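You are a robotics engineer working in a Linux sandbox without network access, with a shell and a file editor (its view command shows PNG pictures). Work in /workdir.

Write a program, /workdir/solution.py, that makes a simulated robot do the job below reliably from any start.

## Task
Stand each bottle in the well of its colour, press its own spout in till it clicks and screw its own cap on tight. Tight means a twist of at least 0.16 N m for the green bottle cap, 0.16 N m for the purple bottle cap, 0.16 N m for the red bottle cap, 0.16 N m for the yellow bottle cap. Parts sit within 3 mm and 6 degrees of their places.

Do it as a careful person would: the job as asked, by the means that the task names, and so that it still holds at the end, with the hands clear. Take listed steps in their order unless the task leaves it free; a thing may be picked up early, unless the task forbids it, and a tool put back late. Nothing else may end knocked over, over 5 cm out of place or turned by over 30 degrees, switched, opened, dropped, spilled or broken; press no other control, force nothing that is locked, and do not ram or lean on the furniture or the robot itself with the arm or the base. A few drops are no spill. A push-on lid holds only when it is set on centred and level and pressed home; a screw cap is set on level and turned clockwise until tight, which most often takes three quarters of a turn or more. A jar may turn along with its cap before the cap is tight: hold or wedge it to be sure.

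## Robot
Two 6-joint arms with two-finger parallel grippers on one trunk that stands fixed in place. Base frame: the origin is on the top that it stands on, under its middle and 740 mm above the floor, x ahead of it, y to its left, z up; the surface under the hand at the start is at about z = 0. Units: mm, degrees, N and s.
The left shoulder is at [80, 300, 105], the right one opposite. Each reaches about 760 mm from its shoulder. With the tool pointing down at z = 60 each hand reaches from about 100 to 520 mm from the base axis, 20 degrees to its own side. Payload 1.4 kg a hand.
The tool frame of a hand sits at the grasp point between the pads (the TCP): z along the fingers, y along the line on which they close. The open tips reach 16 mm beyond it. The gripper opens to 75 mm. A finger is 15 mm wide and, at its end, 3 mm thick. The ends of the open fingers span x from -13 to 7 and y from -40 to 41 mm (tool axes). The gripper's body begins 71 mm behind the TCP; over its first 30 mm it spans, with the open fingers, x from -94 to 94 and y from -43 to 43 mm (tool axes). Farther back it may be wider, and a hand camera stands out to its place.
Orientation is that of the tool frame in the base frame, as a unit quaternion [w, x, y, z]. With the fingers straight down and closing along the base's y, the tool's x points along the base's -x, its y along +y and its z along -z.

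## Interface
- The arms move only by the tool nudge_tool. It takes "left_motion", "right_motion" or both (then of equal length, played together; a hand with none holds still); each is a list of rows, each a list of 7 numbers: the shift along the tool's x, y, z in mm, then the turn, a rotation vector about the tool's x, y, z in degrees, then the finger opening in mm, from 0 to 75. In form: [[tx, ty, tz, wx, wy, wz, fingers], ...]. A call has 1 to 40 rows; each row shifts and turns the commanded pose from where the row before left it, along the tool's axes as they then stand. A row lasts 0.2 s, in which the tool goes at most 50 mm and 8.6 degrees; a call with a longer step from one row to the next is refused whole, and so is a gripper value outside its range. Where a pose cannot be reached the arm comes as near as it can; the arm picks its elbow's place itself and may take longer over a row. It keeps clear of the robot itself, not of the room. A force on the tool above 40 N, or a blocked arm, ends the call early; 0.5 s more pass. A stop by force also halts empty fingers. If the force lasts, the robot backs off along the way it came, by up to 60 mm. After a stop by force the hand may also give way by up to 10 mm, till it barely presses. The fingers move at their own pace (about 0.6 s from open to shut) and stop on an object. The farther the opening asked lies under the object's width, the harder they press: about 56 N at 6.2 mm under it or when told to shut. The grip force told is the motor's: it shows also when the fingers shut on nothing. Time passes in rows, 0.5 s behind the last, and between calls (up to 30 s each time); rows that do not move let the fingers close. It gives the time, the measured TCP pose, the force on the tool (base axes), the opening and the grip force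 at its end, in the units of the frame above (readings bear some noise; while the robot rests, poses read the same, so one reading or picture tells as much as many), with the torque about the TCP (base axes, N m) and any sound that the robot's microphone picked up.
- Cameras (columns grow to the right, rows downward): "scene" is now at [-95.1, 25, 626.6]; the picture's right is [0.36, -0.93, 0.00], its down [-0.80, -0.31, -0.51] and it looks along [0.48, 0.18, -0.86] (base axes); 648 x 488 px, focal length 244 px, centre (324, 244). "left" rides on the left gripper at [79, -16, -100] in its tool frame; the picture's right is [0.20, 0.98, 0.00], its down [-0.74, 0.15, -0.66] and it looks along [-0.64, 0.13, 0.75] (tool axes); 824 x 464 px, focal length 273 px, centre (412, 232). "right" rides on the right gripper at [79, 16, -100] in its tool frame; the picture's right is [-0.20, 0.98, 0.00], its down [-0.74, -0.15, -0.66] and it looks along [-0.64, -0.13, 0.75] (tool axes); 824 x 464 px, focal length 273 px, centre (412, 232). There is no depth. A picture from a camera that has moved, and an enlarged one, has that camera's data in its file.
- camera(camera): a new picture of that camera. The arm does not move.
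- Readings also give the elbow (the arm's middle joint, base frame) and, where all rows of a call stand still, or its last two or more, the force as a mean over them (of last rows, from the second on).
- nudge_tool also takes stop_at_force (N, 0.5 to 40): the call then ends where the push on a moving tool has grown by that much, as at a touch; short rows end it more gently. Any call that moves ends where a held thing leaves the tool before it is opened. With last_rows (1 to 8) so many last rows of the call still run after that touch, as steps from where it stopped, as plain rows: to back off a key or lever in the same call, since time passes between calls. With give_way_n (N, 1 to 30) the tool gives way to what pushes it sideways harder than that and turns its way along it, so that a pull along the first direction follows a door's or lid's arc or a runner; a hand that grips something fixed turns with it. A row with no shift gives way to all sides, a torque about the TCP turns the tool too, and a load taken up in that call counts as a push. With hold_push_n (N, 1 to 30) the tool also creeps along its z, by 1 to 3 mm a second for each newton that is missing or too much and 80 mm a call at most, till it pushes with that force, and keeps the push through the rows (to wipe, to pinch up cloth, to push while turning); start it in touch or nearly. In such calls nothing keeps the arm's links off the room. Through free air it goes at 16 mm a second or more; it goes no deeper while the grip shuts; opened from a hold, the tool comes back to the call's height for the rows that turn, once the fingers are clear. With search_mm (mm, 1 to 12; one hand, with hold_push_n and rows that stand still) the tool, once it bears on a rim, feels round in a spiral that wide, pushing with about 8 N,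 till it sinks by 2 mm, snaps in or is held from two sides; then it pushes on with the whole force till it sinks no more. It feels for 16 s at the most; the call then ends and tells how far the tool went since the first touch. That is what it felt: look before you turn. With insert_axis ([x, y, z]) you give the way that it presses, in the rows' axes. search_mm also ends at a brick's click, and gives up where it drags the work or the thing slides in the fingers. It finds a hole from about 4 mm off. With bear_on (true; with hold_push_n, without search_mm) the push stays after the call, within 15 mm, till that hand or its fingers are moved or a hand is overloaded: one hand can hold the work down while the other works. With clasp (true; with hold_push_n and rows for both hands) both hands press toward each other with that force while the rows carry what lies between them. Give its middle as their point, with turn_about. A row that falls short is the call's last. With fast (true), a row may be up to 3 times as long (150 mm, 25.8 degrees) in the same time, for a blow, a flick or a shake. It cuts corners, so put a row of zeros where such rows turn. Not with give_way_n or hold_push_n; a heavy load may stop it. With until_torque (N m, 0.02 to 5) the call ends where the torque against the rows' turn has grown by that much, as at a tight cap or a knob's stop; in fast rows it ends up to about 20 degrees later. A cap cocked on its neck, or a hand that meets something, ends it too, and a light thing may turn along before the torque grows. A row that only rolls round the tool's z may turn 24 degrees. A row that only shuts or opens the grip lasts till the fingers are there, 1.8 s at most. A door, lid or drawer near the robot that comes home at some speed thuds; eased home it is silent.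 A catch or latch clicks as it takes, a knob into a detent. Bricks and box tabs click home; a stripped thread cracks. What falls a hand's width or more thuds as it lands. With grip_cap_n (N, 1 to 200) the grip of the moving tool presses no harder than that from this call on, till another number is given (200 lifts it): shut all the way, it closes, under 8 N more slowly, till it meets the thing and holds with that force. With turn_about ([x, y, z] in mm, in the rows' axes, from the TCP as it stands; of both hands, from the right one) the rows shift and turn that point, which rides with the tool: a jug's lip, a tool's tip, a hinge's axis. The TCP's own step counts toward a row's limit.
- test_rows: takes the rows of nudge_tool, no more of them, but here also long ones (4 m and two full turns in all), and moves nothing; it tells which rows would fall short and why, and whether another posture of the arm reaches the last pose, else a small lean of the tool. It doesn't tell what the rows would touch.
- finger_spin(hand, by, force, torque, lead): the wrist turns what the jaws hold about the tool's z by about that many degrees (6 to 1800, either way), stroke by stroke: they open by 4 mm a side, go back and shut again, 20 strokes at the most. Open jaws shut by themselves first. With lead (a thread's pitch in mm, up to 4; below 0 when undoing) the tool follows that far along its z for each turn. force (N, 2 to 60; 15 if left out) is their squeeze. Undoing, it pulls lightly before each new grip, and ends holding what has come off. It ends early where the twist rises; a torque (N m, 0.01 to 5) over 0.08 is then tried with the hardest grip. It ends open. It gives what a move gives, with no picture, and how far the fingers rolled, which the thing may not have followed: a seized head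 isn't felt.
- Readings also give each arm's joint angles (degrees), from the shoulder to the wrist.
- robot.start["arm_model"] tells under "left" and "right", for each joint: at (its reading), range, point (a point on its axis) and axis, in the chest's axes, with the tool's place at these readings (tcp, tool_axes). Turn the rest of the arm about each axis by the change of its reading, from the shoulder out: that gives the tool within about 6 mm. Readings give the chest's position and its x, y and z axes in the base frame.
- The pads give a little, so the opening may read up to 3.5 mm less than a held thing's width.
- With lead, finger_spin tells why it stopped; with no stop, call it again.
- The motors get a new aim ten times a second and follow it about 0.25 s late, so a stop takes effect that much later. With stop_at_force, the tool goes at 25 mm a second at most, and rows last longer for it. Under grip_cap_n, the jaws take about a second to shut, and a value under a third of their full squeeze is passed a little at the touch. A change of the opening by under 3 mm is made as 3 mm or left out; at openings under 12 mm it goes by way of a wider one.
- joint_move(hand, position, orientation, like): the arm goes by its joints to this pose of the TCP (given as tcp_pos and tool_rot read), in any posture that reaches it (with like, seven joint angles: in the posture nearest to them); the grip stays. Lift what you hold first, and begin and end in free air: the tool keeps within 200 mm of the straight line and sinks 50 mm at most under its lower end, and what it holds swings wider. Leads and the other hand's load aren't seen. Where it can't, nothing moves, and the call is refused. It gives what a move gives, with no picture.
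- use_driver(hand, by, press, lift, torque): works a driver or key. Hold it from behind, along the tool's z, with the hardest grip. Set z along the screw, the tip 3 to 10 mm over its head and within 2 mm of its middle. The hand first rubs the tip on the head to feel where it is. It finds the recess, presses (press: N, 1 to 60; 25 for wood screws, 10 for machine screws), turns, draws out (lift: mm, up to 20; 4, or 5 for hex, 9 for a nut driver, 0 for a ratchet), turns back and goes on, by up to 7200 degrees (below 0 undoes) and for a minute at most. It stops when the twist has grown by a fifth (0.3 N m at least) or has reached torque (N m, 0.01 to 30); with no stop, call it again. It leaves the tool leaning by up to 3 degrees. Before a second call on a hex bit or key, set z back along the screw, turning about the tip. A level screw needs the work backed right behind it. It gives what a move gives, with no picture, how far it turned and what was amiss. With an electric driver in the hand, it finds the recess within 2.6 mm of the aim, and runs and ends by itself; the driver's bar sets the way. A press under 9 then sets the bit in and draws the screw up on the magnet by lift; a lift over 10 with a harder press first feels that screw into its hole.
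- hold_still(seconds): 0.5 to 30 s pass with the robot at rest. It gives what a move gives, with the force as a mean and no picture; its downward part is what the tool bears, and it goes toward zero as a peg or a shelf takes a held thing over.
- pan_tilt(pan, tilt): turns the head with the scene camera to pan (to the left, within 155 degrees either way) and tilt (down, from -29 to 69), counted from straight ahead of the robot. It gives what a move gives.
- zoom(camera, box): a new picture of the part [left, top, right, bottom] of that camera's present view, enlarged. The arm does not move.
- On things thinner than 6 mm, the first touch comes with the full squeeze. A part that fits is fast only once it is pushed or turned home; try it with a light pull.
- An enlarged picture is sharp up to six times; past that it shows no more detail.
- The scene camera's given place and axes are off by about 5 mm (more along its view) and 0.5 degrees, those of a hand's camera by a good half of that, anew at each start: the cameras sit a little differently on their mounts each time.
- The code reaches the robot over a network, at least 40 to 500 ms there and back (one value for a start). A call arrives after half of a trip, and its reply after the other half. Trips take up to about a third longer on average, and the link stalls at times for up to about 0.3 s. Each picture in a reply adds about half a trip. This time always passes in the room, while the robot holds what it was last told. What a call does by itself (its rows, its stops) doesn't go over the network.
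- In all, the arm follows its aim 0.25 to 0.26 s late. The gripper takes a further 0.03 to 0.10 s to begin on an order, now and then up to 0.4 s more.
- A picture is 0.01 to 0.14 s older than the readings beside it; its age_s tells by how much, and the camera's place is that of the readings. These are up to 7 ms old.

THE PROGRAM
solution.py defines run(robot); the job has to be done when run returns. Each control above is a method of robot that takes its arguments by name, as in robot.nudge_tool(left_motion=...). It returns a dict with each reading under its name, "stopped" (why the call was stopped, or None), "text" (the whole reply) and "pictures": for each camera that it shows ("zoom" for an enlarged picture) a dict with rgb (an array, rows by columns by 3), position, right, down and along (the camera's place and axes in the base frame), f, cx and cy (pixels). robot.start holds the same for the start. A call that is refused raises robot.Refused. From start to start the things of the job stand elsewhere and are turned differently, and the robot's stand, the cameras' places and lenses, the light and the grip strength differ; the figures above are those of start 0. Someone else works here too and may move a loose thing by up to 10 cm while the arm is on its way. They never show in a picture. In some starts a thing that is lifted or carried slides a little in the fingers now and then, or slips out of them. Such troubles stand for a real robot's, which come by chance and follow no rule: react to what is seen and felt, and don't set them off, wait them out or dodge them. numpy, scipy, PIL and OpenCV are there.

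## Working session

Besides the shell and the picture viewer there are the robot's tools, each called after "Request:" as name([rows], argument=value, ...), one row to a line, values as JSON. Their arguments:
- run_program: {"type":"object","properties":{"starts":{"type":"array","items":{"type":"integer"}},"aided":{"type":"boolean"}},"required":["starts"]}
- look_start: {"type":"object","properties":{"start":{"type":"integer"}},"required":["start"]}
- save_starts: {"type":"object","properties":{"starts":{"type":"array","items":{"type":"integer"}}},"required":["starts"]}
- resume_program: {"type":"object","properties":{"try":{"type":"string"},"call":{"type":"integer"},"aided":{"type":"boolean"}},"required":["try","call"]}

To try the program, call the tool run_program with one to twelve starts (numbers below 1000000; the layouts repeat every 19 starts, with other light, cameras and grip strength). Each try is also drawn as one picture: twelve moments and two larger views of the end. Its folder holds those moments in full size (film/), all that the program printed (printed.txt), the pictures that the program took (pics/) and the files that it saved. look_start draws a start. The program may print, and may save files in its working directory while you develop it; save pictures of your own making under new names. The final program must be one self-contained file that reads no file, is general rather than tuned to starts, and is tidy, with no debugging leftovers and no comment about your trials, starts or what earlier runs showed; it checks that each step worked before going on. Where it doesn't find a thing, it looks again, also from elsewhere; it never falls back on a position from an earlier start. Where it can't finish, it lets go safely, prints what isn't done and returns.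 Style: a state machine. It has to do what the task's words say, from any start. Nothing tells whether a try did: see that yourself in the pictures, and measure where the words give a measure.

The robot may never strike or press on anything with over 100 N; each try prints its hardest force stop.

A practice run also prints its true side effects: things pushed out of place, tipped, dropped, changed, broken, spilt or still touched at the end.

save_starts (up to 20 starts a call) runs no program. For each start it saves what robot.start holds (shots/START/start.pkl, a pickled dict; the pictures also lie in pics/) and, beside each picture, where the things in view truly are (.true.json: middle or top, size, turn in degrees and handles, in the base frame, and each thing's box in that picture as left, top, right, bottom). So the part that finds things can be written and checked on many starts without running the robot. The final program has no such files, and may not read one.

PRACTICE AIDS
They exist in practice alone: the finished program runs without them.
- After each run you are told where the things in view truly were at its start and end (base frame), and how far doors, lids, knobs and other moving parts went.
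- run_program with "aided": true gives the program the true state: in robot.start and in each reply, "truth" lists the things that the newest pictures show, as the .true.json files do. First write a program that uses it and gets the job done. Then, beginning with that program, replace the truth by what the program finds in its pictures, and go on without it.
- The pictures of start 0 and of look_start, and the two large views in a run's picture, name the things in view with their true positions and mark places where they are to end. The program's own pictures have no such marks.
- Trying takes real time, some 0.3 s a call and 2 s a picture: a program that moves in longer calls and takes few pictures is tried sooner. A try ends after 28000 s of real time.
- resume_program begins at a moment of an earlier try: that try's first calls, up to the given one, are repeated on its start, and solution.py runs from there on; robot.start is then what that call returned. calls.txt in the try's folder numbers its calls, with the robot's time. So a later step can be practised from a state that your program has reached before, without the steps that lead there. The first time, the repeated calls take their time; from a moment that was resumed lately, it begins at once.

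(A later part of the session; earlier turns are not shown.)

```bash
cd /workdir; ls; wc -l src/*; cat src/10_geometry.py src/20_things.py
```

```text
build.py
data
dev
pics
runs
shots
solution.py
src
start0
v
  109 src/10_geometry.py
  140 src/20_things.py
  308 src/30_vision.py
  178 src/40_world.py
  235 src/50_arm.py
  386 src/60_planner.py
  479 src/70_job.py
 1835 total
"""Stands four bottles in their wells, presses their spouts in and screws their caps on.

Lengths are in mm, angles in degrees. Poses are 4 x 4 matrices, and most functions take
whole stacks of them.
"""
from itertools import permutations

import cv2
import numpy as np
from scipy.sparse.csgraph import dijkstra
from scipy.spatial.transform import Rotation

RNG = np.random.default_rng(0)


class Trouble(Exception):
    """A step did not work out."""


# ---------------------------------------------------------------- poses and kinematics

X, Y, Z = range(3)


def shift(x=0.0, y=0.0, z=0.0):
    xyz = np.stack(np.broadcast_arrays(x, y, z), -1)
    pose = np.tile(np.eye(4), xyz.shape[:-1] + (1, 1))
    pose[..., :3, 3] = xyz
    return pose


def turn(axis, degrees):
    angle = np.radians(degrees)
    i, j = (axis + 1) % 3, (axis + 2) % 3
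    pose = np.tile(np.eye(4), np.shape(angle) + (1, 1))
    pose[..., i, i] = pose[..., j, j] = np.cos(angle)
    pose[..., j, i], pose[..., i, j] = np.sin(angle), -np.sin(angle)
    return pose


def make_pose(rotation, position):
    pose = shift(*np.transpose(position))
    pose[..., :3, :3] = rotation.as_matrix()
    return pose


def twist(step):
    """The pose for a shift and a rotation vector."""
    return make_pose(Rotation.from_rotvec(step[..., 3:], degrees=True), step[..., :3])


def untwist(pose):
    rotation = Rotation.from_matrix(pose[..., :3, :3]).as_rotvec(degrees=True)
    return np.concatenate([pose[..., :3, 3], rotation], -1)


def nudged(pose, step, pivot):
    """The pose after a step in the axes of its parent frame, turning about the pivot."""
    return shift(*pivot) @ twist(step) @ shift(*-pivot) @ pose


def inv(pose):
    return np.linalg.inv(pose)


def apply(pose, points):
    points = np.asarray(points, float)
    moved = np.atleast_2d(points) @ np.swapaxes(pose[..., :3, :3], -1, -2) + pose[..., None, :3, 3]
    return moved[..., 0, :] if points.ndim == 1 else moved


def norm(vectors):
    return np.linalg.norm(vectors, axis=-1)


def tilt(pose):
    """The angle between a pose's z and the vertical."""
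    return np.degrees(np.arccos(np.clip(pose[..., 2, 2], -1, 1)))


def grid(*axes):
    """All combinations of the given values, one to a row."""
    return np.stack(np.meshgrid(*axes, indexing='ij'), -1).reshape(-1, len(axes)).astype(float)


def chain(q):
    """The frames of upper arm, forearm, wrist and tool in an arm's own frame."""
    q = np.moveaxis(np.asarray(q, float), -1, 0)
    upper = turn(Z, q[0]) @ shift(20) @ turn(Y, q[1])
    fore = upper @ shift(z=264) @ turn(Y, q[2])
    wrist = fore @ shift(245, 0, 60) @ turn(Y, q[3])
    tool = wrist @ shift(74) @ turn(Z, q[4]) @ turn(X, q[5]) @ shift(166.3, 0, -44) @ turn(Y, 90)
    return upper, fore, wrist, tool


def solve_chain(tool):
    """The joint angles for a tool pose in an arm's own frame; NaN where it is too far."""
    x, y, z = np.moveaxis(apply(tool, [-44, 0, -166.3]), -1, 0)
    swing = np.degrees(np.arctan2(y, x))
    hand = turn(Z, -swing) @ tool @ turn(Y, -90)
    pitch = np.arctan2(-hand[..., 2, 0], hand[..., 0, 0])
    out, up = np.hypot(x, y) - 20 - 74 * np.cos(pitch), z + 74 * np.sin(pitch)
    span, fore = np.hypot(out, up), np.hypot(245, 60)
    with np.errstate(invalid='ignore'):
        shoulder = np.arctan2(out, up) - np.arccos((264**2 + span**2 - fore**2) / (2 * 264 * span))
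        elbow = np.arccos((span**2 - 264**2 - fore**2) / (2 * 264 * fore)) - np.arctan2(245, 60)
    return np.degrees(np.stack([
        np.radians(swing), shoulder, elbow, pitch - shoulder - elbow,
        np.arcsin(np.clip(hand[..., 1, 0], -1, 1)), np.arctan2(-hand[..., 1, 2], hand[..., 1, 1])], -1))


# ---------------------------------------------------------------- the things of the job

COLOURS = {'green': 1, 'purple': 2, 'red': 4, 'yellow': 8}      # bits of a picture's labels
PAINT, WOOD, DARK, PLAIN = 15, 16, 32, 64

RACK_TOP, WELL_FLOOR, WELL_X = 31.5, 8.0, (108.0, 36.0, -36.0, -108.0)
NECK_TOP, PLUG_LENGTH = 88.0, 9.7
RESTS_AT = {'bottle': 0.0, 'spout': 80.0, 'cap': 80.0}          # above the bottle's base, when just set on
ENDS_AT = {'bottle': 0.0, 'spout': 78.3, 'cap': 71.0}           # and when pressed or screwed home
WAY_IN = {'bottle': 23.5, 'spout': 8.0, 'cap': 31.0}            # from first touch to the rest
PITCH = 3.0                                                     # of the caps' thread
MOST_TRIES = 8                                                  # for each part
SHEET = turn(X, 62)                                             # the leaflet leans back


def prism(half_x, half_y, corner, low, high, taper=1.0):
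    """The vertices of an upright prism with rounded corners; all corner, it is a cylinder."""
    angle = (np.arange(48) + 0.5) * np.pi / 24
    around = np.column_stack([np.cos(angle), np.sin(angle)])
    ring = np.sign(around) * [half_x - corner, half_y - corner] + corner * around
    return np.vstack([np.insert(ring, 2, low, 1), np.insert(ring * taper, 2, high, 1)])


def rod(radius, low, high, top_radius=None):
    return prism(radius, radius, radius, low, high, (top_radius or radius) / radius)


def probes(points, bits=0, normal=(0, 0, 0)):
    """Points that show these labels (0: the thing's own colour) when they face a camera."""
    return np.array([[*point, *normal, bits] for point in points], float)


def solid(half_x, half_y, low, high, corner=0.0, at=np.eye(4)):
    return at @ shift(z=(low + high) / 2), (half_x, half_y, (high - low) / 2), corner


class Shape:
    """Convex pieces that give the outline, probes to search with, and solids to keep off.

    A part's origin is the middle of its lower end, as it is when fitted.
    """

    def __init__(self, pieces, probe_list, solids, height=0.0, radius=0.0, blinds=()):
        self.pieces, self.probes, self.solids = pieces, np.vstack(probe_list), solids
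        self.height, self.radius, self.blinds = height, radius, blinds
        self.middle = np.array([0, 0, height / 2])
        self.lying = shift(z=radius) @ turn(Y, 90) @ shift(z=-height / 2)


def bottle_shape():
    marks = [probes([[0, 0, 86], [0, 0, 80]], PLAIN | DARK)]
    for side in turn(Z, [0, 90, 180, 270]):
        marks += [probes(apply(side, grid([18], [-15, 0, 15], [3, 14, 26, 65])), 0, side[:3, 0]),
                  probes(apply(side, grid([18], [-11, 11], [35])), PLAIN | DARK, side[:3, 0]),
                  probes(apply(side, grid([16], [-15, -8, 0, 8, 15], [69.5])), 0, side[:3, :3] @ [0.5, 0, 0.7])]
    return Shape([prism(18, 18, 2.4, 0, 69.5)], marks,
                 [solid(18, 18, 0, 70, 2), solid(12, 12, 70, NECK_TOP, 12)], NECK_TOP, 18,
                 blinds=[rod(13, 70, NECK_TOP + 1)])


def spout_shape():
    pieces = [np.vstack([rod(5.75, 0, 0), rod(6.75, 1, PLUG_LENGTH)]),
              rod(10.2, PLUG_LENGTH, 18.8), rod(5.75, 18.8, 32, 1.8)]
    inner = [rod(5.6, 1.2, 6)[::8], rod(9, 10.8, 17.7)[::6], rod(3.8, 22, 30.5, 1)[::12]]
    return Shape(pieces, [probes(np.vstack(inner))],
                 [solid(7, 7, 0, 10, 7), solid(10.2, 10.2, 10, 19, 10.2), solid(4, 4, 19, 32, 4)],
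                 32, 10.3)


def cap_shape():
    inner = [rod(14.5, 1.5, 42.5)[::6], rod(14.5, 15, 29)[::8], rod(6, 12, 32)[::12]]
    return Shape([np.vstack([rod(15.85, 0, 43), rod(14.85, 44, 44)])], [probes(np.vstack(inner))],
                 [solid(16, 16, 0, 44, 16)], 44, 16)


def rack_shape():
    between = (142, 72, 0, -72, -142)
    top = [probes(grid(np.linspace(-140, 140, 9), [-30], [RACK_TOP]), WOOD),
           probes(grid(between, [-15, 5, 30], [RACK_TOP]), WOOD),
           probes(grid(np.add.outer(WELL_X, [-20, 0, 20]).ravel(), [28], [RACK_TOP]), PAINT)]
    rails = [solid(144.6, 7.4, 0, RACK_TOP, at=shift(y=y)) for y in (-26.3, 26.3)]
    blocks = [solid(17.1, 33, 0, RACK_TOP, at=shift(x)) for x in between[1:-1]]
    ends = [solid(8.8, 33, 0, RACK_TOP, at=shift(x)) for x in (-135.8, 135.8)]
    return Shape([grid([-144.6, 144.6], [-33.7, 33.7], [0, RACK_TOP])], top,
                 rails + blocks + ends + [solid(168, 14, 0, WELL_FLOOR)], RACK_TOP)


def board_shape():
    top = probes(grid(np.linspace(-96, 96, 7), [-21, 21], [15]), WOOD)
    around = probes(np.vstack([grid([-80, 0, 80], [-40, 40], [15]), grid([-115, 115], [0], [15])]), PLAIN)
    return Shape([grid([-100, 100], [-25, 25], [0, 15])], [top, around], [solid(100, 25, 0, 15)], 15)


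def leaflet_shape():
    """The leaflet is known by the three racks drawn on it; its origin is under its front edge."""
    drawn = [np.linspace(start, end, 8) for start, end in (
        ([-181, 209, 0], [-88, 192, 0]), ([-51, 61, 0], [47, 46, 0]), ([85, 64, 0], [183, 64, 0]))]
    blank = [line[::2] + [0, up, 0] for line, up in zip(drawn + drawn[::2], (-20, -21, -18, 20, 18))]
    return Shape([apply(SHEET, grid([-210, 210], [0, 300], [0]))],
                 [probes(apply(SHEET, np.vstack(drawn * 2)), PAINT | WOOD),
                  probes(apply(SHEET, np.vstack(blank)), PLAIN)],
                 [solid(215, 155, -50, 4, at=SHEET @ shift(y=150)), solid(215, 60, 0, 150, at=shift(y=140))])


SHAPES = {'fingers': Shape([], [probes([[0, 0, 0]])], []),
          'bottle': bottle_shape(), 'spout': spout_shape(), 'cap': cap_shape(),
          'rack': rack_shape(), 'board': board_shape(), 'leaflet': leaflet_shape()}
TAG = grid([-23.8, 23.8], [22.3, 34.1], [10.8, 31.9])


class Thing:
    def __init__(self, kind, colour=None):
        self.kind, self.colour, self.shape = kind, colour, SHAPES[kind]
        self.name = f'{colour} {kind}' if colour else kind
        self.bits = COLOURS.get(colour, WOOD | PAINT if kind == 'leaflet' else WOOD)
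        self.tries = self.searches = 0
        self.forget()

    def forget(self):
        self.faces = [(self.shape.pieces, self.bits)]           # outlines with their labels
        self.blinds = self.shape.blinds                         # pieces that hide these
        self.pose = None                                        # None while it isn't found
        self.held = None                                        # its pose in the tool's frame
        self.evidence = 0.0                                     # for which end of a cap is open
        self.placed = False                                     # in its well, or on its bottle
        self.done = False

    @property
    def pending(self):
        return not self.done and self.tries < MOST_TRIES

    @property
    def middle(self):
        return apply(self.pose, self.shape.middle)

    @property
    def upright(self):
        return tilt(self.pose) < 25
```

```bash
cd /workdir; cat src/30_vision.py
```

```text
# ---------------------------------------------------------------- vision

EDGE_NOISE = 0.2                # of an outline, per stretch of EDGE_STRETCH
EDGE_STRETCH = 8.0
FIXED = np.full(6, 1e-3)        # spreads of a pose: three shifts, three turns
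ON_TABLE = np.array([20, 20, 0.3, 1, 1, 20])
SEATED = np.array([0.7, 0.7, 0.2, 0.3, 0.3, 1.5])
LEVEL = np.array([20, 20, 1e-3, 1e-3, 1e-3, 20])


def white_of(rgb):
    """The colour cast of a picture, from its bright grey parts."""
    pixels = rgb[::3, ::3].reshape(-1, 3).astype(np.float32) + 1
    high, low = pixels.max(1), pixels.min(1)
    grey = (high > 0.75 * np.percentile(high, 90)) & (high - low < 0.25 * high) & (high < 250)
    if grey.sum() < 100:
        return np.ones(3)
    return np.median(pixels[grey] / pixels[grey].mean(1, keepdims=True), 0)


def camera_pose(picture):
    axes = np.column_stack([picture['right'], picture['down'], picture['along']])
    return make_pose(Rotation.from_matrix(axes), picture['position'])


def stitch(tiles):
    """Joins enlarged parts of one view into one picture."""
    cx, cy = (max(tile[key] for tile in tiles) for key in ('cx', 'cy'))
    corners = [(round(cy - tile['cy']), round(cx - tile['cx'])) for tile in tiles]
    height, width = tiles[0]['rgb'].shape[:2]
    rgb = np.zeros((*(np.max(corners, 0) + (height, width)), 3), np.uint8)
    for (top, left), tile in zip(corners, tiles):
        rgb[top:top + height, left:left + width] = tile['rgb']
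    return dict(tiles[0], rgb=rgb, cx=cx, cy=cy)


def sample(image, pixels, how=cv2.INTER_LINEAR):
    pixels = pixels.astype(np.float32)
    return cv2.remap(image, pixels[..., 0], pixels[..., 1], how, borderMode=cv2.BORDER_REPLICATE)


class View:
    """A picture with its camera's pose and a colour label for each pixel."""

    def __init__(self, picture, white, pose):
        self.pose, self.f = pose, picture['f']
        self.centre = np.array([picture['cx'], picture['cy']]) - 0.5
        self.size = np.array(picture['rgb'].shape[1::-1])
        self.rgb = cv2.GaussianBlur(picture['rgb'] / np.float32(white), (0, 0), 0.7)
        hue, saturation, value = cv2.split(cv2.cvtColor(self.rgb, cv2.COLOR_RGB2HSV))
        self.labels = np.where(value < 0.45 * np.percentile(value[::4, ::4], 80), DARK, PLAIN).astype(np.uint8)
        for bits, low, high, least in ((WOOD, 18, 40, 0.27), (1, 85, 135, 0.27), (2, 250, 300, 0.18),
                                       (4, 340, 370, 0.22), (8, 35.5, 55, 0.45)):
            self.labels[((hue - low) % 360 < high - low) & (saturation > least)
                        & (saturation * value > 12)] = bits

    def project(self, points):
        """Pixels and depths of points."""
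        local = apply(inv(self.pose), points)
        depth = np.maximum(local[..., 2], 1e-3)
        return self.centre + self.f * local[..., :2] / depth[..., None], depth

    def in_front(self, piece):
        """The vertices of that part of a convex piece which is in front of the lens."""
        depth = apply(inv(self.pose), piece)[:, Z] - 10
        front, behind = np.flatnonzero(depth > 0), np.flatnonzero(depth <= 0)
        shares = depth[front, None] / (depth[front, None] - depth[behind])
        cuts = piece[front, None] + shares[..., None] * (piece[behind] - piece[front, None])
        return np.vstack([piece[front], cuts.reshape(-1, 3)])

    def shows(self, pixels, border=0):
        return ((pixels >= border) & (pixels < self.size - 1 - border)).all(-1)

    def cast(self, pixels, height):
        """Where the rays through pixels come down to a height."""
        rays = np.insert((pixels - self.centre) / self.f, 2, 1, 1) @ self.pose[:3, :3].T
        length = (height - self.pose[2, 3]) / np.minimum(rays[:, 2], -1e-3)
        return self.pose[:3, 3] + length[:, None] * rays

    def wipe(self, labels, faces, pose, margin):
        """Takes the labels of some faces out, where these are in the picture."""
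        for pieces, bits in faces:
            for piece in pieces:
                pixels, depth = self.project(self.in_front(apply(pose, piece)))
                if len(pixels):
                    hull = cv2.convexHull(np.round(pixels).astype(np.int32))
                    mask = np.zeros_like(labels)
                    cv2.fillConvexPoly(mask, hull, bits)
                    cv2.polylines(mask, [hull], True, bits, 1 + min(99, int(2 * margin * self.f / depth.mean())))
                    labels &= ~mask


def probe_counts(view, labels, thing, poses):
    """For each pose, how many probes fall on their labels, on bare background, and in sight at all."""
    table = thing.shape.probes
    wanted = np.where(table[:, 6] > 0, table[:, 6], thing.bits).astype(np.uint8)
    pixels, _ = view.project(apply(poses, table[:, :3]))
    eye = apply(inv(poses), view.pose[:3, 3])
    facing = (eye @ table[:, 3:6].T - (table[:, :3] * table[:, 3:6]).sum(1)) / norm(eye)[:, None]
    weights = np.where(table[:, 3:6].any(1), np.maximum(facing - 0.1, 0), 1)
    seen = sample(labels, pixels, cv2.INTER_NEAREST) * view.shows(pixels)
    met = seen & wanted > 0
    return (weights * met).sum(-1), (weights * (~met & (seen == PLAIN))).sum(-1), weights.sum(-1) + 1e-6


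def probe_shares(view, labels, thing, pose):
    (met,), (bare,), (total,) = probe_counts(view, labels, thing, pose[None])
    return met / total, bare / total


def likely_poses(view, labels, thing, rest, pixels, tries, least):
    """Slides and turns the thing, resting as given, to the few places that suit this patch best."""
    table = thing.shape.probes
    anchors = table[table[:, 6] < PLAIN, :3]
    yaw = RNG.uniform(0, 360, tries)
    anchor = apply(turn(Z, yaw) @ rest, RNG.choice(anchors, (tries, 1)))[:, 0]
    places = np.column_stack([(view.cast(RNG.choice(pixels, tries), anchor[:, 2]) - anchor)[:, :2], yaw])

    def poses(places):
        return shift(places[:, 0], places[:, 1]) @ turn(Z, places[:, 2]) @ rest

    def score(places):
        met, bare, total = probe_counts(view, labels, thing, poses(places))
        return (met - bare / 2) / (np.percentile(total, 90) + 1e-6)

    size = np.ptp(anchors, axis=0).max()
    scores = score(places)
    sector = (yaw // 45).astype(int)
    places = places[[np.where(sector == i, scores, -9).argmax() for i in range(8)]]
    for scale in (1, 0.7, 0.5, 0.35, 0.25):
        steps = RNG.normal(size=(len(places), 60, 3)) * [size**0.5, size**0.5, 110 / size**0.5] * scale * 0.7
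        steps[:, 0] = 0
        tried = places[:, None] + steps
        scores = score(tried.reshape(-1, 3)).reshape(len(places), -1)
        places = tried[np.arange(len(places)), scores.argmax(1)]
    scores = scores.max(1)
    return [poses(places)[i] for i in np.argsort(-scores)[:4] if scores[i] > max(least, scores.max() - 0.15)]


def likely_step(view, things, covariance):
    """The step of the camera, within its doubt, that brings the things' probes onto their labels."""
    root, best = np.linalg.cholesky(covariance), np.zeros(6)
    for scale in (1.3, 0.6, 0.4, 0.25, 0.15):
        tried = best + scale * RNG.normal(size=(800, 6))
        moves = inv(nudged(np.eye(4), tried @ root.T, view.pose[:3, 3]))
        costs = 0.15 * norm(tried)**2
        for thing in things:
            met, bare, _ = probe_counts(view, view.labels, thing, moves @ thing.pose)
            costs += (bare - met) * (0.3 if thing.colour else 1)
        best = tried[np.argsort(costs)[:6]].mean(0)
    return root @ best


def blobs(view, labels, bits, least_area):
    """The pixels of each patch of these labels that is large enough, in mm^2 on the table."""
    count, index, stats, middles = cv2.connectedComponentsWithStats((labels & bits > 0).astype(np.uint8))
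    spots = view.cast(np.nan_to_num(middles), 15)
    area = stats[:, 4] * (view.project(spots)[1] / view.f)**2
    for i in 1 + np.flatnonzero(((area > least_area) & (stats[:, 4] > 20) & (norm(spots) < 1200))[1:]):
        left, top, width, height = stats[i, :4]
        yield np.argwhere(index[top:top + height, left:left + width] == i)[:, ::-1] + [left, top]


def covered(view, thing, pose, pixels):
    """The share of these pixels that the thing would cover."""
    mask = np.full_like(view.labels, thing.bits)
    view.wipe(mask, thing.faces, pose, 1)
    return (mask[pixels[:, 1], pixels[:, 0]] == 0).mean()


def outline(view, pieces, blinds=()):
    """Points on the outline of convex pieces, with the outward direction in the picture."""
    hulls = []
    for piece in [*pieces, *blinds]:
        piece = view.in_front(piece)
        if len(piece):
            pixels = view.project(piece)[0]
            order = cv2.convexHull(pixels.astype(np.float32), returnPoints=False).ravel()
            sides = np.roll(pixels[order], -1, 0) - pixels[order]
            hulls.append((piece[order], pixels[order], sides[:, ::-1] * [1, -1] / (norm(sides)[:, None] + 1e-9)))
    points, normals = [np.zeros((0, 3))], [np.zeros((0, 2))]
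    for corners, _, outward in hulls[:max(0, len(hulls) - len(blinds))]:
        sides = np.roll(corners, -1, 0) - corners
        ends = np.cumsum(norm(sides))
        along = np.arange(0.5, ends[-1], 1.0)
        i = np.searchsorted(ends, along)
        on = corners[i] + sides[i] * (1 - (ends[i] - along) / norm(sides)[i])[:, None]
        pixels = view.project(on)[0]
        free = view.shows(pixels, 4)
        for other, other_pixels, other_outward in hulls:
            if other is not corners:
                free &= ((pixels + outward[i]) @ other_outward.T - (other_pixels * other_outward).sum(1)).max(1) > 0.5
        points.append(on[free])
        normals.append(outward[i][free])
    return np.vstack(points), np.vstack(normals)


def find_edges(view, bits, pixels, normals, reach):
    """How far out along each normal the labels end, in pixels; NaN where no clear edge is near."""
    rows = np.arange(len(pixels))
    steps = np.arange(-np.ceil(reach) - 2, np.ceil(reach) + 3)
    labels = sample(view.labels, pixels[:, None] + steps[:, None] * normals[:, None], cv2.INTER_NEAREST)
    inside = labels & bits > 0
    ends = inside[:, :-3] & inside[:, 1:-2] & ~inside[:, 2:-1] & ~inside[:, 3:] & (labels[:, 3:] > 0)
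    nearest = np.where(ends, np.abs(steps[1:-2] + 0.5), np.inf).argmin(1)
    coarse = steps[nearest + 1] + 0.5
    fine = np.arange(-3.5, 3.6, 0.5)
    line = pixels[:, None] + (coarse[:, None] + fine)[..., None] * normals[:, None]
    colours = sum(sample(view.rgb, line + aside * normals[:, None, ::-1] * [1, -1]) for aside in (-1, 0, 1))
    slope = norm(colours[:, 2:] - colours[:, :-2])
    peak = slope[:, 1:-1].argmax(1) + 1
    before, top, after = (slope[rows, peak + i] for i in (-1, 0, 1))
    vertex = np.clip(0.5 * (before - after) / np.minimum(before - 2 * top + after, -1e-6), -1, 1)
    return np.where(ends[rows, nearest], coarse + fine[peak + 1] + 0.5 * vertex, np.nan)


def outline_misses(view, thing, pose, reach):
    """Outline points, the way outward at each, the gap to the edge, and whether nothing hides it."""
    found = [np.zeros((0, 8))]
    for pieces, bits in thing.faces:
        points, normals = outline(view, [apply(pose, piece) for piece in pieces],
                                  [apply(pose, piece) for piece in thing.blinds])
        if len(points):
            pixels, depth = view.project(points)
            gaps = find_edges(view, bits, pixels, normals, 1 + reach * view.f / np.median(depth))
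            lean = -(normals * (pixels - view.centre)).sum(1) / view.f
            ways = np.column_stack([normals, lean]) @ view.pose[:3, :3].T
            within = sample(view.labels, (pixels - 2 * normals)[None], cv2.INTER_NEAREST)[0]
            found.append(np.column_stack([points, ways, gaps * depth / view.f, within & (bits | PLAIN) > 0]))
    found = np.vstack(found)
    return found[:, :3], found[:, 3:6], found[:, 6], found[:, 7]


class Fit:
    """Moves a camera and things, each within its spread, till outlines lie on the picture's edges.

    `poses` and `agreement` (the share of the outline that was met) follow the order of
    `guesses`, which are (thing, pose, spread); `step` and `covariance` are the camera's.
    """

    def __init__(self, view, guesses, camera_covariance=np.diag(FIXED**2), reaches=(5, 3, 2, 1, 1),
                 first=np.zeros(6)):
        start = view.pose
        self.poses = [pose for _, pose, _ in guesses]
        pivots = [start[:3, 3]] + [apply(pose, thing.shape.middle) for thing, pose, _ in guesses]
        prior = np.diag(np.concatenate([np.zeros(6)] + [spread**-2.0 for _, _, spread in guesses]))
        prior[:6, :6] = inv(camera_covariance)
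        steps = np.append(first, np.zeros(len(prior) - 6))
        view.pose = nudged(start, first, pivots[0])
        for reach in reaches:
            rows, gaps, self.agreement = [np.zeros((0, len(prior)))], [[]], []
            for i, (thing, _, _) in enumerate(guesses, 1):
                points, ways, gap, in_sight = outline_misses(view, thing, self.poses[i - 1], reach)
                row = np.zeros((len(gap), len(prior)))
                for k, sign in ((0, -1), (i, 1)):
                    lever = points - pivots[k] - steps[6 * k:6 * k + 3]
                    row[:, 6 * k:6 * k + 6] = sign * np.hstack([ways, np.radians(np.cross(lever, ways))])
                slack = 0.5 + 0.5 * view.project(pivots[i])[1] / view.f
                self.agreement.append(np.nansum(np.exp(-0.5 * (gap / slack)**2)) / max((0.5 + 0.5 * in_sight).sum(), 50))
                rows.append(row[np.isfinite(gap)])
                gaps.append(gap[np.isfinite(gap)])
            rows, gaps, change = np.vstack(rows), np.concatenate(gaps), np.zeros(len(prior))
            for tolerance in reach * np.array([1, 0.5, 0.3, 0.3]):
                weights = 1 / (1 + ((gaps - rows @ change) / tolerance)**2)**2
                weights /= EDGE_STRETCH * max(EDGE_NOISE, reach / 8)**2
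                information = prior + rows.T @ (weights[:, None] * rows)
                change = np.linalg.solve(information, rows.T @ (weights * gaps) - prior @ steps)
            steps += change
            view.pose, *self.poses = (nudged(pose, step, pivot) for pose, step, pivot in zip(
                [start] + [pose for _, pose, _ in guesses], steps.reshape(-1, 6), pivots))
        self.step, self.covariance = steps[:6], inv(information)[:6, :6]
        self.camera, view.pose = view.pose, start


def rib_contrast(view, cap, pose):
    """Above 0 if the cap's ribs are at the end that this pose takes for the open one."""
    eye = apply(inv(pose), view.pose[:3, 3])
    angle = np.arctan2(eye[1], eye[0]) + np.radians(np.arange(-51, 52, 1.5))
    roughness = []
    for heights in (np.arange(3, 19), np.arange(26, 42)):
        points = np.column_stack([np.tile(16 * np.cos(angle), 16), np.tile(16 * np.sin(angle), 16),
                                  np.repeat(heights, len(angle))])
        pixels = view.project(apply(pose, points))[0].reshape(16, -1, 2)
        own = (sample(view.labels, pixels, cv2.INTER_NEAREST) == cap.bits) & view.shows(pixels)
        lines = sample(view.rgb, pixels).sum(2).reshape(2, 8, -1).mean(1)
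        own = own.reshape(2, 8, -1).all(1)
        bends = np.abs(lines[:, :-8] - 2 * lines[:, 4:-4] + lines[:, 8:])[own[:, :-8] & own[:, 4:-4] & own[:, 8:]]
        if len(bends) < 30:
            return 0.0
        roughness.append(np.percentile(bends, 60) + 1)
    return np.log(roughness[0] / roughness[1])


def take_picture(robot, camera, pose, points=None, margin=0.0):
    """A camera's whole picture, or the part that shows the points with a margin, enlarged."""
    if points is None:
        return robot.camera(camera=camera)['pictures'][camera]
    whole = robot.start['pictures'][camera]
    size = np.array(whole['rgb'].shape[1::-1])
    local = apply(inv(pose), np.atleast_2d(points))
    depth = np.maximum(local[:, 2:], 30)
    low, high = (np.clip(size / 2 + whole['f'] * (local[:, :2] + way) / depth, 0, size) for way in (-margin, margin))
    low, high = low.min(0), high.max(0)
    half = size / 2 * np.clip(((high - low) / size).max(), 1 / 6, 1)
    middle = np.clip((low + high) / 2, half, size - half)
    return robot.zoom(camera=camera, box=[round(edge) for edge in (*(middle - half), *(middle + half))])['pictures']['zoom']
```

```bash
cd /workdir; cat src/40_world.py
```

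```text
# ---------------------------------------------------------------- what is where

def flipped(part, pose):
    """The same outline with the two ends changed over."""
    return pose @ shift(z=part.shape.height) @ turn(X, 180)


class World:
    def __init__(self):
        self.rack, self.board, self.leaflet = Thing('rack'), Thing('board'), Thing('leaflet')
        self.parts = {(kind, colour): Thing(kind, colour)
                      for kind in ('bottle', 'cap', 'spout') for colour in COLOURS}
        self.wells = {}

    def things(self):
        return [thing for thing in (self.rack, self.board, self.leaflet, *self.parts.values())
                if thing.pose is not None]

    def missing(self):
        return [thing for thing in (self.rack, self.leaflet, *self.parts.values()) if thing.pose is None]

    def of_kind(self, kind):
        return [self.parts[kind, colour] for colour in COLOURS]

    def due(self):
        """The parts whose turn it is: the bottles, then their spouts, then their caps."""
        colours = list(COLOURS)
        for kind in ('bottle', 'spout', 'cap'):
            parts = [self.parts[kind, colour] for colour in colours]
            if any(part.pending and (part.pose is not None or part.searches < 3) for part in parts):
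                return [part for part in parts if part.pending]
            colours = [part.colour for part in parts if part.done]
        return []

    def seat(self, part):
        """The pose in which a part comes to rest at its place, before it is pressed or screwed."""
        bottle = self.parts['bottle', part.colour]
        base = bottle.pose if bottle.placed and part is not bottle else self.rack.pose @ self.wells[part.colour]
        return base @ shift(z=RESTS_AT[part.kind])

    def place(self, part, spin):
        """Notes that a part has gone to its place."""
        part.pose, part.placed = self.seat(part) @ spin, True
        if part.kind == 'bottle':
            sunk = RACK_TOP - WELL_FLOOR + 1
            self.wells[part.colour] = self.wells[part.colour] @ spin
            part.faces = [([prism(18, 18, 2.4, sunk, 69.5)], part.bits)]
            part.blinds = [*part.blinds, prism(18.3, 18.3, 2.4, 0, sunk + 0.5)]
        if part.kind == 'spout':
            part.faces = [(part.shape.pieces[1:], part.bits)]

    def in_the_way(self, part):
        """Whether a loose part lies in this one's place."""
        seat = apply(self.seat(part), part.shape.middle)
        return any(other is not part and other.pose is not None and not other.placed
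                   and norm((other.middle - seat)[:2]) < 35 for other in self.parts.values())

    def floor(self, point):
        """The height of what a thing at this point would rest on."""
        x, y, _ = np.abs(apply(inv(self.rack.pose), point))
        if x < 145 and y < 34:
            return WELL_FLOOR if y < 19 and np.abs(x - np.array(WELL_X)).min() < 19 else RACK_TOP
        if self.board.pose is not None and (np.abs(apply(inv(self.board.pose), point))[:2] < (100, 25)).all():
            return self.board.shape.height
        return 0.0

    def find_fixtures(self, view):
        """Finds the rack with the colours of its wells, the leaflet and the spout board."""
        labels = view.labels.copy()
        for thing, bits, least in ((self.rack, WOOD | PAINT, 0.8), (self.leaflet, WOOD | PAINT, 0.7),
                                   (self.board, WOOD, 0.7)):
            patches = blobs(view, labels, bits, 1000) if thing.pose is None else ()
            found = [pose for pixels in patches
                     for pose in likely_poses(view, labels, thing, np.eye(4), pixels, 4000, least)]
            if found:
                thing.pose = max(found, key=lambda pose: probe_shares(view, labels, thing, pose)[0])
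                if thing is not self.leaflet:
                    thing.pose = Fit(view, [(thing, thing.pose, LEVEL)], reaches=(8, 5, 3, 2, 1)).poses[0]
                if thing is self.rack:
                    self.read_tags(view)
            if thing.pose is not None:
                view.wipe(labels, thing.faces, thing.pose, 3)

    def read_tags(self, view):
        points = apply(self.rack.pose @ shift(WELL_X), grid(np.arange(-20, 21, 4), [26, 30], [RACK_TOP]))
        seen = sample(view.labels, view.project(points)[0], cv2.INTER_NEAREST)
        order = max(permutations(COLOURS), key=lambda order: sum(
            (row == COLOURS[colour]).sum() for row, colour in zip(seen, order)))
        self.wells = {colour: shift(x, 0, WELL_FLOOR) for colour, x in zip(order, WELL_X)}
        self.rack.faces[1:] = [([TAG + [x, 0, 0]], COLOURS[colour]) for colour, x in zip(order, WELL_X)]

    def search(self, view, labels, part, pixels):
        """The best way in which the part could lie or stand to make this patch, with a mark."""
        best = 0.0, None
        usual, other = part.shape.lying, np.eye(4)
        if part.kind == 'bottle':
            usual, other = other, usual
        for height in (0.0, WELL_FLOOR, self.board.shape.height, RACK_TOP):
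            if not any(self.floor(point) == height for point in view.cast(RNG.choice(pixels, 12), height + 16)):
                continue
            for rest, bonus in ((usual, 0.15), (other, 0.0)):
                for pose in likely_poses(view, labels, part, shift(z=height) @ rest, pixels, 1500, 0.3):
                    fit = Fit(view, [(part, pose, ON_TABLE)], reaches=(3, 2, 1, 1))
                    pose = fit.poses[0]
                    met, bare = probe_shares(view, labels, part, pose)
                    explained = covered(view, part, pose, pixels)
                    mark = fit.agreement[0] + (met + explained) / 2 - bare + (bonus if height == 0 else 0)
                    if (met > 0.4 and bare < 0.25 and explained > 0.55 and fit.agreement[0] > 0.25
                            and self.floor(apply(pose, part.shape.middle)) == height and mark > best[0]):
                        best = mark, pose
        return best

    def update(self, view, doubted=()):
        """Finds the loose parts again: first where they were, else anywhere in the picture."""
        labels = view.labels.copy()
        view.wipe(labels, self.rack.faces, self.rack.pose, 2)
        lost = []
        for part in self.parts.values():
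            if part.held is not None:
                continue
            if part.pose is None or part in doubted or not (part.placed or self.confirm(view, part)):
                lost.append(part)
            else:
                view.wipe(labels, part.faces, part.pose, 2)
        for part in lost:
            unexplained = labels.copy()
            if self.leaflet.pose is not None:
                view.wipe(unexplained, self.leaflet.faces, self.leaflet.pose, 3)
            found = [self.search(view, labels, part, pixels)
                     for pixels in blobs(view, unexplained, part.bits, part.shape.radius * part.shape.height / 4)]
            mark, pose = max(found, key=lambda hit: hit[0], default=(0, None))
            if mark > 0.9:
                self.record(view, part, pose)
                view.wipe(labels, part.faces, pose, 2)
            elif part.pose is not None and probe_shares(view, view.labels, part, part.pose)[1] > 0.6:
                part.forget()

    def sight(self, view, doubt, rack_spread=FIXED, keep=True):
        """Fits the camera, within its doubt, together with all that is in plain sight."""
        guesses = []
        for thing in self.things():
            if thing is self.rack:
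                guesses.append((thing, thing.pose, rack_spread))
            elif thing.placed and thing.kind == 'bottle':
                guesses.append((thing, self.seat(thing), SEATED))
            elif thing.held is None and not thing.placed and thing is not self.leaflet:
                if probe_shares(view, view.labels, thing, thing.pose)[0] > 0.2:
                    guesses.append((thing, thing.pose, ON_TABLE))
        fit = Fit(view, guesses, doubt, (3, 2, 1))
        guesses = [guess for guess, agreement in zip(guesses, fit.agreement)
                   if agreement > (0.5 if guess[2] is ON_TABLE else 0.2)]
        fit = Fit(view, guesses, doubt, (3, 2, 1, 0.6), fit.step)
        for (thing, _, _), pose in zip(guesses if keep else (), fit.poses):
            for part in self.parts.values():
                if thing.placed and part.placed and part.colour == thing.colour and part is not thing:
                    part.pose = pose @ inv(thing.pose) @ part.pose
            thing.pose = pose
        return fit

    def confirm(self, view, part):
        """Whether the picture shows the part where it was, or hides that place."""
        fit = Fit(view, [(part, part.pose, ON_TABLE)], reaches=(5, 3, 2, 1))
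        if fit.agreement[0] > 0.6 and probe_shares(view, view.labels, part, fit.poses[0])[0] > 0.85:
            self.record(view, part, fit.poses[0])
            return True
        return probe_shares(view, view.labels, part, part.pose)[1] < 0.25

    def record(self, view, part, pose):
        """Notes a part's pose; which end of a cap is open rests on all the pictures of it."""
        if part.kind == 'cap':
            agrees = 0
            if part.pose is not None and norm(part.middle - apply(pose, part.shape.middle)) < 20:
                agrees = np.round(part.pose[:3, 2] @ pose[:3, 2])
            evidence = rib_contrast(view, part, pose) + agrees * min(part.evidence, 0.6)
            pose, part.evidence = (pose if evidence >= 0 else flipped(part, pose)), abs(evidence)
        part.pose = pose
```

```bash
cd /workdir; cat src/50_arm.py
```

```text
# ---------------------------------------------------------------- an arm

LOWEST = np.array([-140, -30, -71, -86.5, -80, -115])           # joint limits, with some reserve
HIGHEST = np.array([140, 112, 80, 86.5, 80, 115])
STIFFNESS = np.array([80, 80, 80, 10, 10, 10])                  # of the joints, N m / rad
PARKED = np.array([58, -20, 12, 82, 0, 0])
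OPEN = 75.0
MOUNT_DOUBT = np.diag([4, 4, 4, 0.3, 0.3, 0.3])**2

# How far an arm may truly be from its readings: its stand, its joints' zeros, its hand, three
# sags under its own weight, and what changes from one posture to the next.
ERROR_SPREAD = np.array([12, 12, 4, 0.6, 0.6, 1, 0.5, 1, 1, 3, 3, 3, 3, 3, 3, 1, 1, 1, 0.3, 0.7, 0.4,
                         0.5, 0.5, 0.5, 0.12, 0.12, 0.12])
STAND, ZEROS, HAND, SAG, PASSING = (slice(*ends) for ends in ((0, 6), (6, 12), (12, 18), (18, 21), (21, 27)))


def finger_pieces(width, back=-4.0):
    """The two fingers as convex pieces in the tool's frame, from their tips to z = back."""
    thick, edge = 2.7 + 0.168 * (16 - back), -4.3 - 0.907 * (16 - back)
    corners = np.array([[7, 0, 15.1], [6.1, 0, 16], [6.1, 2.7, 16], [7, 2.7, 15.1], [-4.3, 0, 16], [-4.3, 2.7, 16],
                        [7, 0, back], [7, thick, back], [edge, 0, back], [edge, thick - 1, back]])
    return [(corners + [0, width / 2, 0]) * [1, side, 1] for side in (1, -1)]


def joint_reserve(q):
    return np.nan_to_num(np.minimum(q - LOWEST, HIGHEST - q).min(-1), nan=-99)


def raised(tools, rise, back):
    """The tool lifted, and by a share of that drawn back."""
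    way = np.array([0, 0, 1]) - back * tools[..., :3, Z] * [1, 1, 0]
    return shift(*np.moveaxis(way * np.asarray(rise)[..., None], -1, 0)) @ tools


class Arm:
    """Moves one arm, and learns from its camera where its hand truly is."""

    def __init__(self, robot, side):
        self.robot, self.side = robot, side
        self.sign = 1 if side == 'left' else -1
        self.base = shift(60, 300 * self.sign, 105)
        self.note(robot.start)
        self.aim = self.reading                                 # the commanded pose
        self.aim_known = True
        self.bias = np.zeros(6)                                 # what the joints' aims must lead by
        self.opening, self.heard = OPEN, ''
        self.first_q = self.q
        picture = robot.start['pictures'][side]
        self.mount = self.given_mount = inv(self.reading) @ camera_pose(picture)
        self.white = white_of(picture['rgb'])
        self.errors, self.covariance = np.zeros(len(ERROR_SPREAD)), np.diag(ERROR_SPREAD**2)
        self.mount_known = self.calibrated = False
        self.calibrations = 0

    def note(self, reply):
        rotation = Rotation.from_quat(np.roll(reply[self.side + '_tool_rot'], -1))
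        self.reply, self.reading = reply, make_pose(rotation, reply[self.side + '_tcp_pos'])

    @property
    def q(self):
        return solve_chain(inv(self.base) @ self.reading)

    @property
    def pose(self):
        return self.tool(self.q)

    @property
    def width(self):
        return self.reply[self.side + '_grip_width']

    @property
    def parked(self):
        return np.abs(self.q - self.parking).max() < 5

    @property
    def parking(self):
        return PARKED * [self.sign, 1, 1, 1, 1, 1]

    def joint_errors(self, q, errors):
        shoulder, pitch, yaw = np.radians([q[..., 1], q[..., 1:4].sum(-1), q[..., 4]])
        sag = np.zeros_like(q)
        sag[..., [1, 3, 4]] = np.stack([np.sin(shoulder), np.cos(pitch) * np.cos(yaw), np.sin(pitch) * np.sin(yaw)], -1)
        return errors[ZEROS] + sag * np.insert(errors[SAG], [0, 1, 3], 0)

    def frames(self, q, errors=None):
        """The true frames of upper arm, forearm, wrist and tool at these joint readings."""
        errors = self.errors if errors is None else errors
        *links, tool = self.base @ twist(errors[STAND]) @ np.array(chain(q + self.joint_errors(q, errors)))
        return *links, tool @ twist(errors[HAND] + errors[PASSING])

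    def tool(self, q, errors=None):
        return self.frames(q, errors)[3]

    def solids(self, q):
        upper, fore, _, tool = self.frames(q)
        return [solid(60, 60, 0, 320, 60, upper), solid(165, 45, -40, 105, 0, fore @ shift(125)),
                solid(105, 65, -270, 18, 0, tool @ shift(-5))]

    def joints(self, pose):
        """The joint readings at which the tool truly has this pose."""
        stand, hand = self.base @ twist(self.errors[STAND]), twist(self.errors[HAND] + self.errors[PASSING])
        q = solve_chain(inv(stand) @ pose @ inv(hand))
        return q - self.joint_errors(q - self.joint_errors(q, self.errors), self.errors)

    def camera_doubt(self, q):
        """How the camera's pose depends on the arm's errors, and its covariance."""
        poses = np.array([self.tool(q, self.errors + step) @ self.mount
                          for step in np.vstack([0 * self.errors, 0.01 * np.eye(len(self.errors))])])
        slope = untwist(poses[1:] @ inv(poses[0]))
        slope[:, :3] = poses[1:, :3, 3] - poses[0, :3, 3]
        slope = slope.T / 0.01
        return slope, slope @ self.covariance @ slope.T

    def forget_posture(self):
        self.errors[PASSING] = self.covariance[PASSING] = self.covariance[:, PASSING] = 0
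        drift = 0.0002 * ERROR_SPREAD**2
        drift[PASSING] = ERROR_SPREAD[PASSING]**2
        self.covariance += np.diag(drift)

    def learn(self, fit):
        """Takes in where a picture showed the camera to be (a Kalman update)."""
        slope, doubt = self.camera_doubt(self.q)
        gain = self.covariance @ slope.T @ inv(doubt)
        self.errors += gain @ fit.step
        self.covariance -= gain @ (doubt - fit.covariance) @ gain.T

    def find_mount(self):
        """Finds how the camera sits on the hand from the fingertips' outline, if that is clear."""
        fingers = Thing('fingers')
        fingers.faces = [(finger_pieces(self.width, -25), DARK)]
        picture = take_picture(self.robot, self.side, self.mount, np.vstack(finger_pieces(self.width, 6)), 7)
        view = View(picture, self.white, self.mount)
        fits = [Fit(view, [(fingers, np.eye(4), FIXED)], MOUNT_DOUBT, (4, 3, 2, 1, 0.5, 0.5), first)
                for first in np.vstack([np.zeros(6), 4 * np.eye(6)[:3], -4 * np.eye(6)[:3]])]
        best = max(fits, key=lambda fit: fit.agreement[0])
        if best.agreement[0] > 0.6:
            self.mount, self.mount_known = best.camera, True

    def view(self, points=None, margin=0.0):
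        """A picture from the hand, enlarged to the given points and a margin round them."""
        picture = take_picture(self.robot, self.side, self.pose @ self.mount, points, margin)
        self.reading = camera_pose(picture) @ inv(self.given_mount)
        view = View(picture, self.white, self.pose @ self.mount)
        view.wipe(view.labels, [(finger_pieces(self.width, -50), DARK | PLAIN)], self.pose, 1)
        return view

    def command(self, path, openings=None, **options):
        """Sends joint aims, one to a row. Says whether all rows were played."""
        poses = self.base @ chain(path)[3]
        openings = np.broadcast_to(self.opening if openings is None else openings, len(poses))
        self.opening = float(openings[-1])
        steps = untwist(inv(np.concatenate([[self.aim], poses[:-1]])) @ poses)
        rows = np.column_stack([steps, openings]).tolist()
        for first in range(0, len(rows), 40):
            self.note(self.robot.nudge_tool(**{self.side + '_motion': rows[first:first + 40]}, **options))
            self.heard += self.reply.get('heard') or ''
            if self.reply['stopped'] or any('out of reach' in key for key in self.reply):
                self.aim, self.aim_known = self.reading, False
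                return False
        self.aim = poses[-1]
        return True

    def rows_through(self, corners, pace=25.0):
        """Joint aims from the present one through the corners, at most `pace` mm apart."""
        rows = [solve_chain(inv(self.base) @ self.aim)]
        for corner in corners:
            poses = chain(np.linspace(rows[-1], corner, 9))[3]
            steps = untwist(inv(poses[:-1]) @ poses[1:])
            count = 8 * max(norm(steps[:, :3]).max() / pace, norm(steps[:, 3:]).max() / 7.5)
            count = max(count, np.abs(corner - rows[-1]).max() / 7.5, 1)
            rows += list(np.linspace(rows[-1], corner, int(np.ceil(count)) + 1)[1:])
        return np.array(rows[1:])

    def move(self, corners, pace=25.0):
        if not np.isfinite(corners).all():
            raise Trouble('a pose is out of reach')
        if not self.command(self.rows_through(list(corners) + [corners[-1]], pace)):
            raise Trouble(f'the {self.side} arm was stopped: {self.reply["stopped"]}')

    def follow(self, path):
        """Travels along a planned way, resting a moment at each corner."""
        self.bias = np.zeros(6)
        self.move(np.repeat(path, 2, 0))
        if not self.aim_known:
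            goal = self.base @ chain(path[-1])[3]
            self.note(self.robot.joint_move(
                hand=self.side, position=goal[:3, 3].tolist(),
                orientation=np.roll(Rotation.from_matrix(goal[:3, :3]).as_quat(), 1).tolist()))
            self.aim, self.aim_known = goal, True

    def slide(self, goal, pace=8.0):
        """Moves the tool along a straight line."""
        start = self.pose
        step = untwist(inv(start) @ goal)
        if norm(step[:3]) > 90 or norm(step[3:]) > 20:
            raise Trouble(f'the {self.side} hand is not where it should be')
        shares = np.linspace(0, 1, int(norm(step[:3]) / pace) + 2)[1:]
        self.move(self.joints(np.array([start @ twist(share * step) for share in shares])) + self.bias, 2 * pace)

    def settle(self, goal, tolerance, tries=8):
        """Works the tool onto a pose against the joints' friction."""
        for _ in range(tries):
            miss = untwist(inv(self.pose) @ goal)
            if norm(miss[:3]) < tolerance and norm(miss[3:]) < 0.7:
                break
            self.bias = np.clip(self.bias + 0.6 * (self.joints(goal) - self.q), -2.5, 2.5)
            self.move([self.joints(goal) + self.bias])

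    def lead_for(self, q, force):
        """How far the joints' aims must lead for the tool to push with this force."""
        moved = self.tool(q + 0.01 * np.eye(6))[:, :3, 3] - self.tool(q)[:3, 3]
        return np.degrees(np.asarray(force) @ (moved.T / np.radians(0.01) / 1000) / STIFFNESS)

    def twist_about(self, point):
        """The torque that the hand feels about the vertical through a point."""
        lever = (self.pose[:3, 3] - point) / 1000
        return self.reply[self.side + '_moment'][Z] + np.cross(lever, self.reply[self.side + '_mean force'])[Z]

    def relax(self):
        """Takes the aim back to where the hand is, so that it doesn't jump when it lets go."""
        self.bias = np.zeros(6)
        self.move([self.q])

    def lift(self):
        """Goes up from wherever the hand is, or up and back, as far as it can reach."""
        for rise, back in grid([35, 15], [0, 0.5, 1.5]):
            goal = raised(self.pose, rise, back)
            if joint_reserve(self.joints(goal)) > -1.5:
                return self.slide(goal)

    def grip(self, opening, **options):
        if abs(opening - self.opening) > 2.9 or options:
            self.command([solve_chain(inv(self.base) @ self.aim)] * 3, opening, **options)
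```

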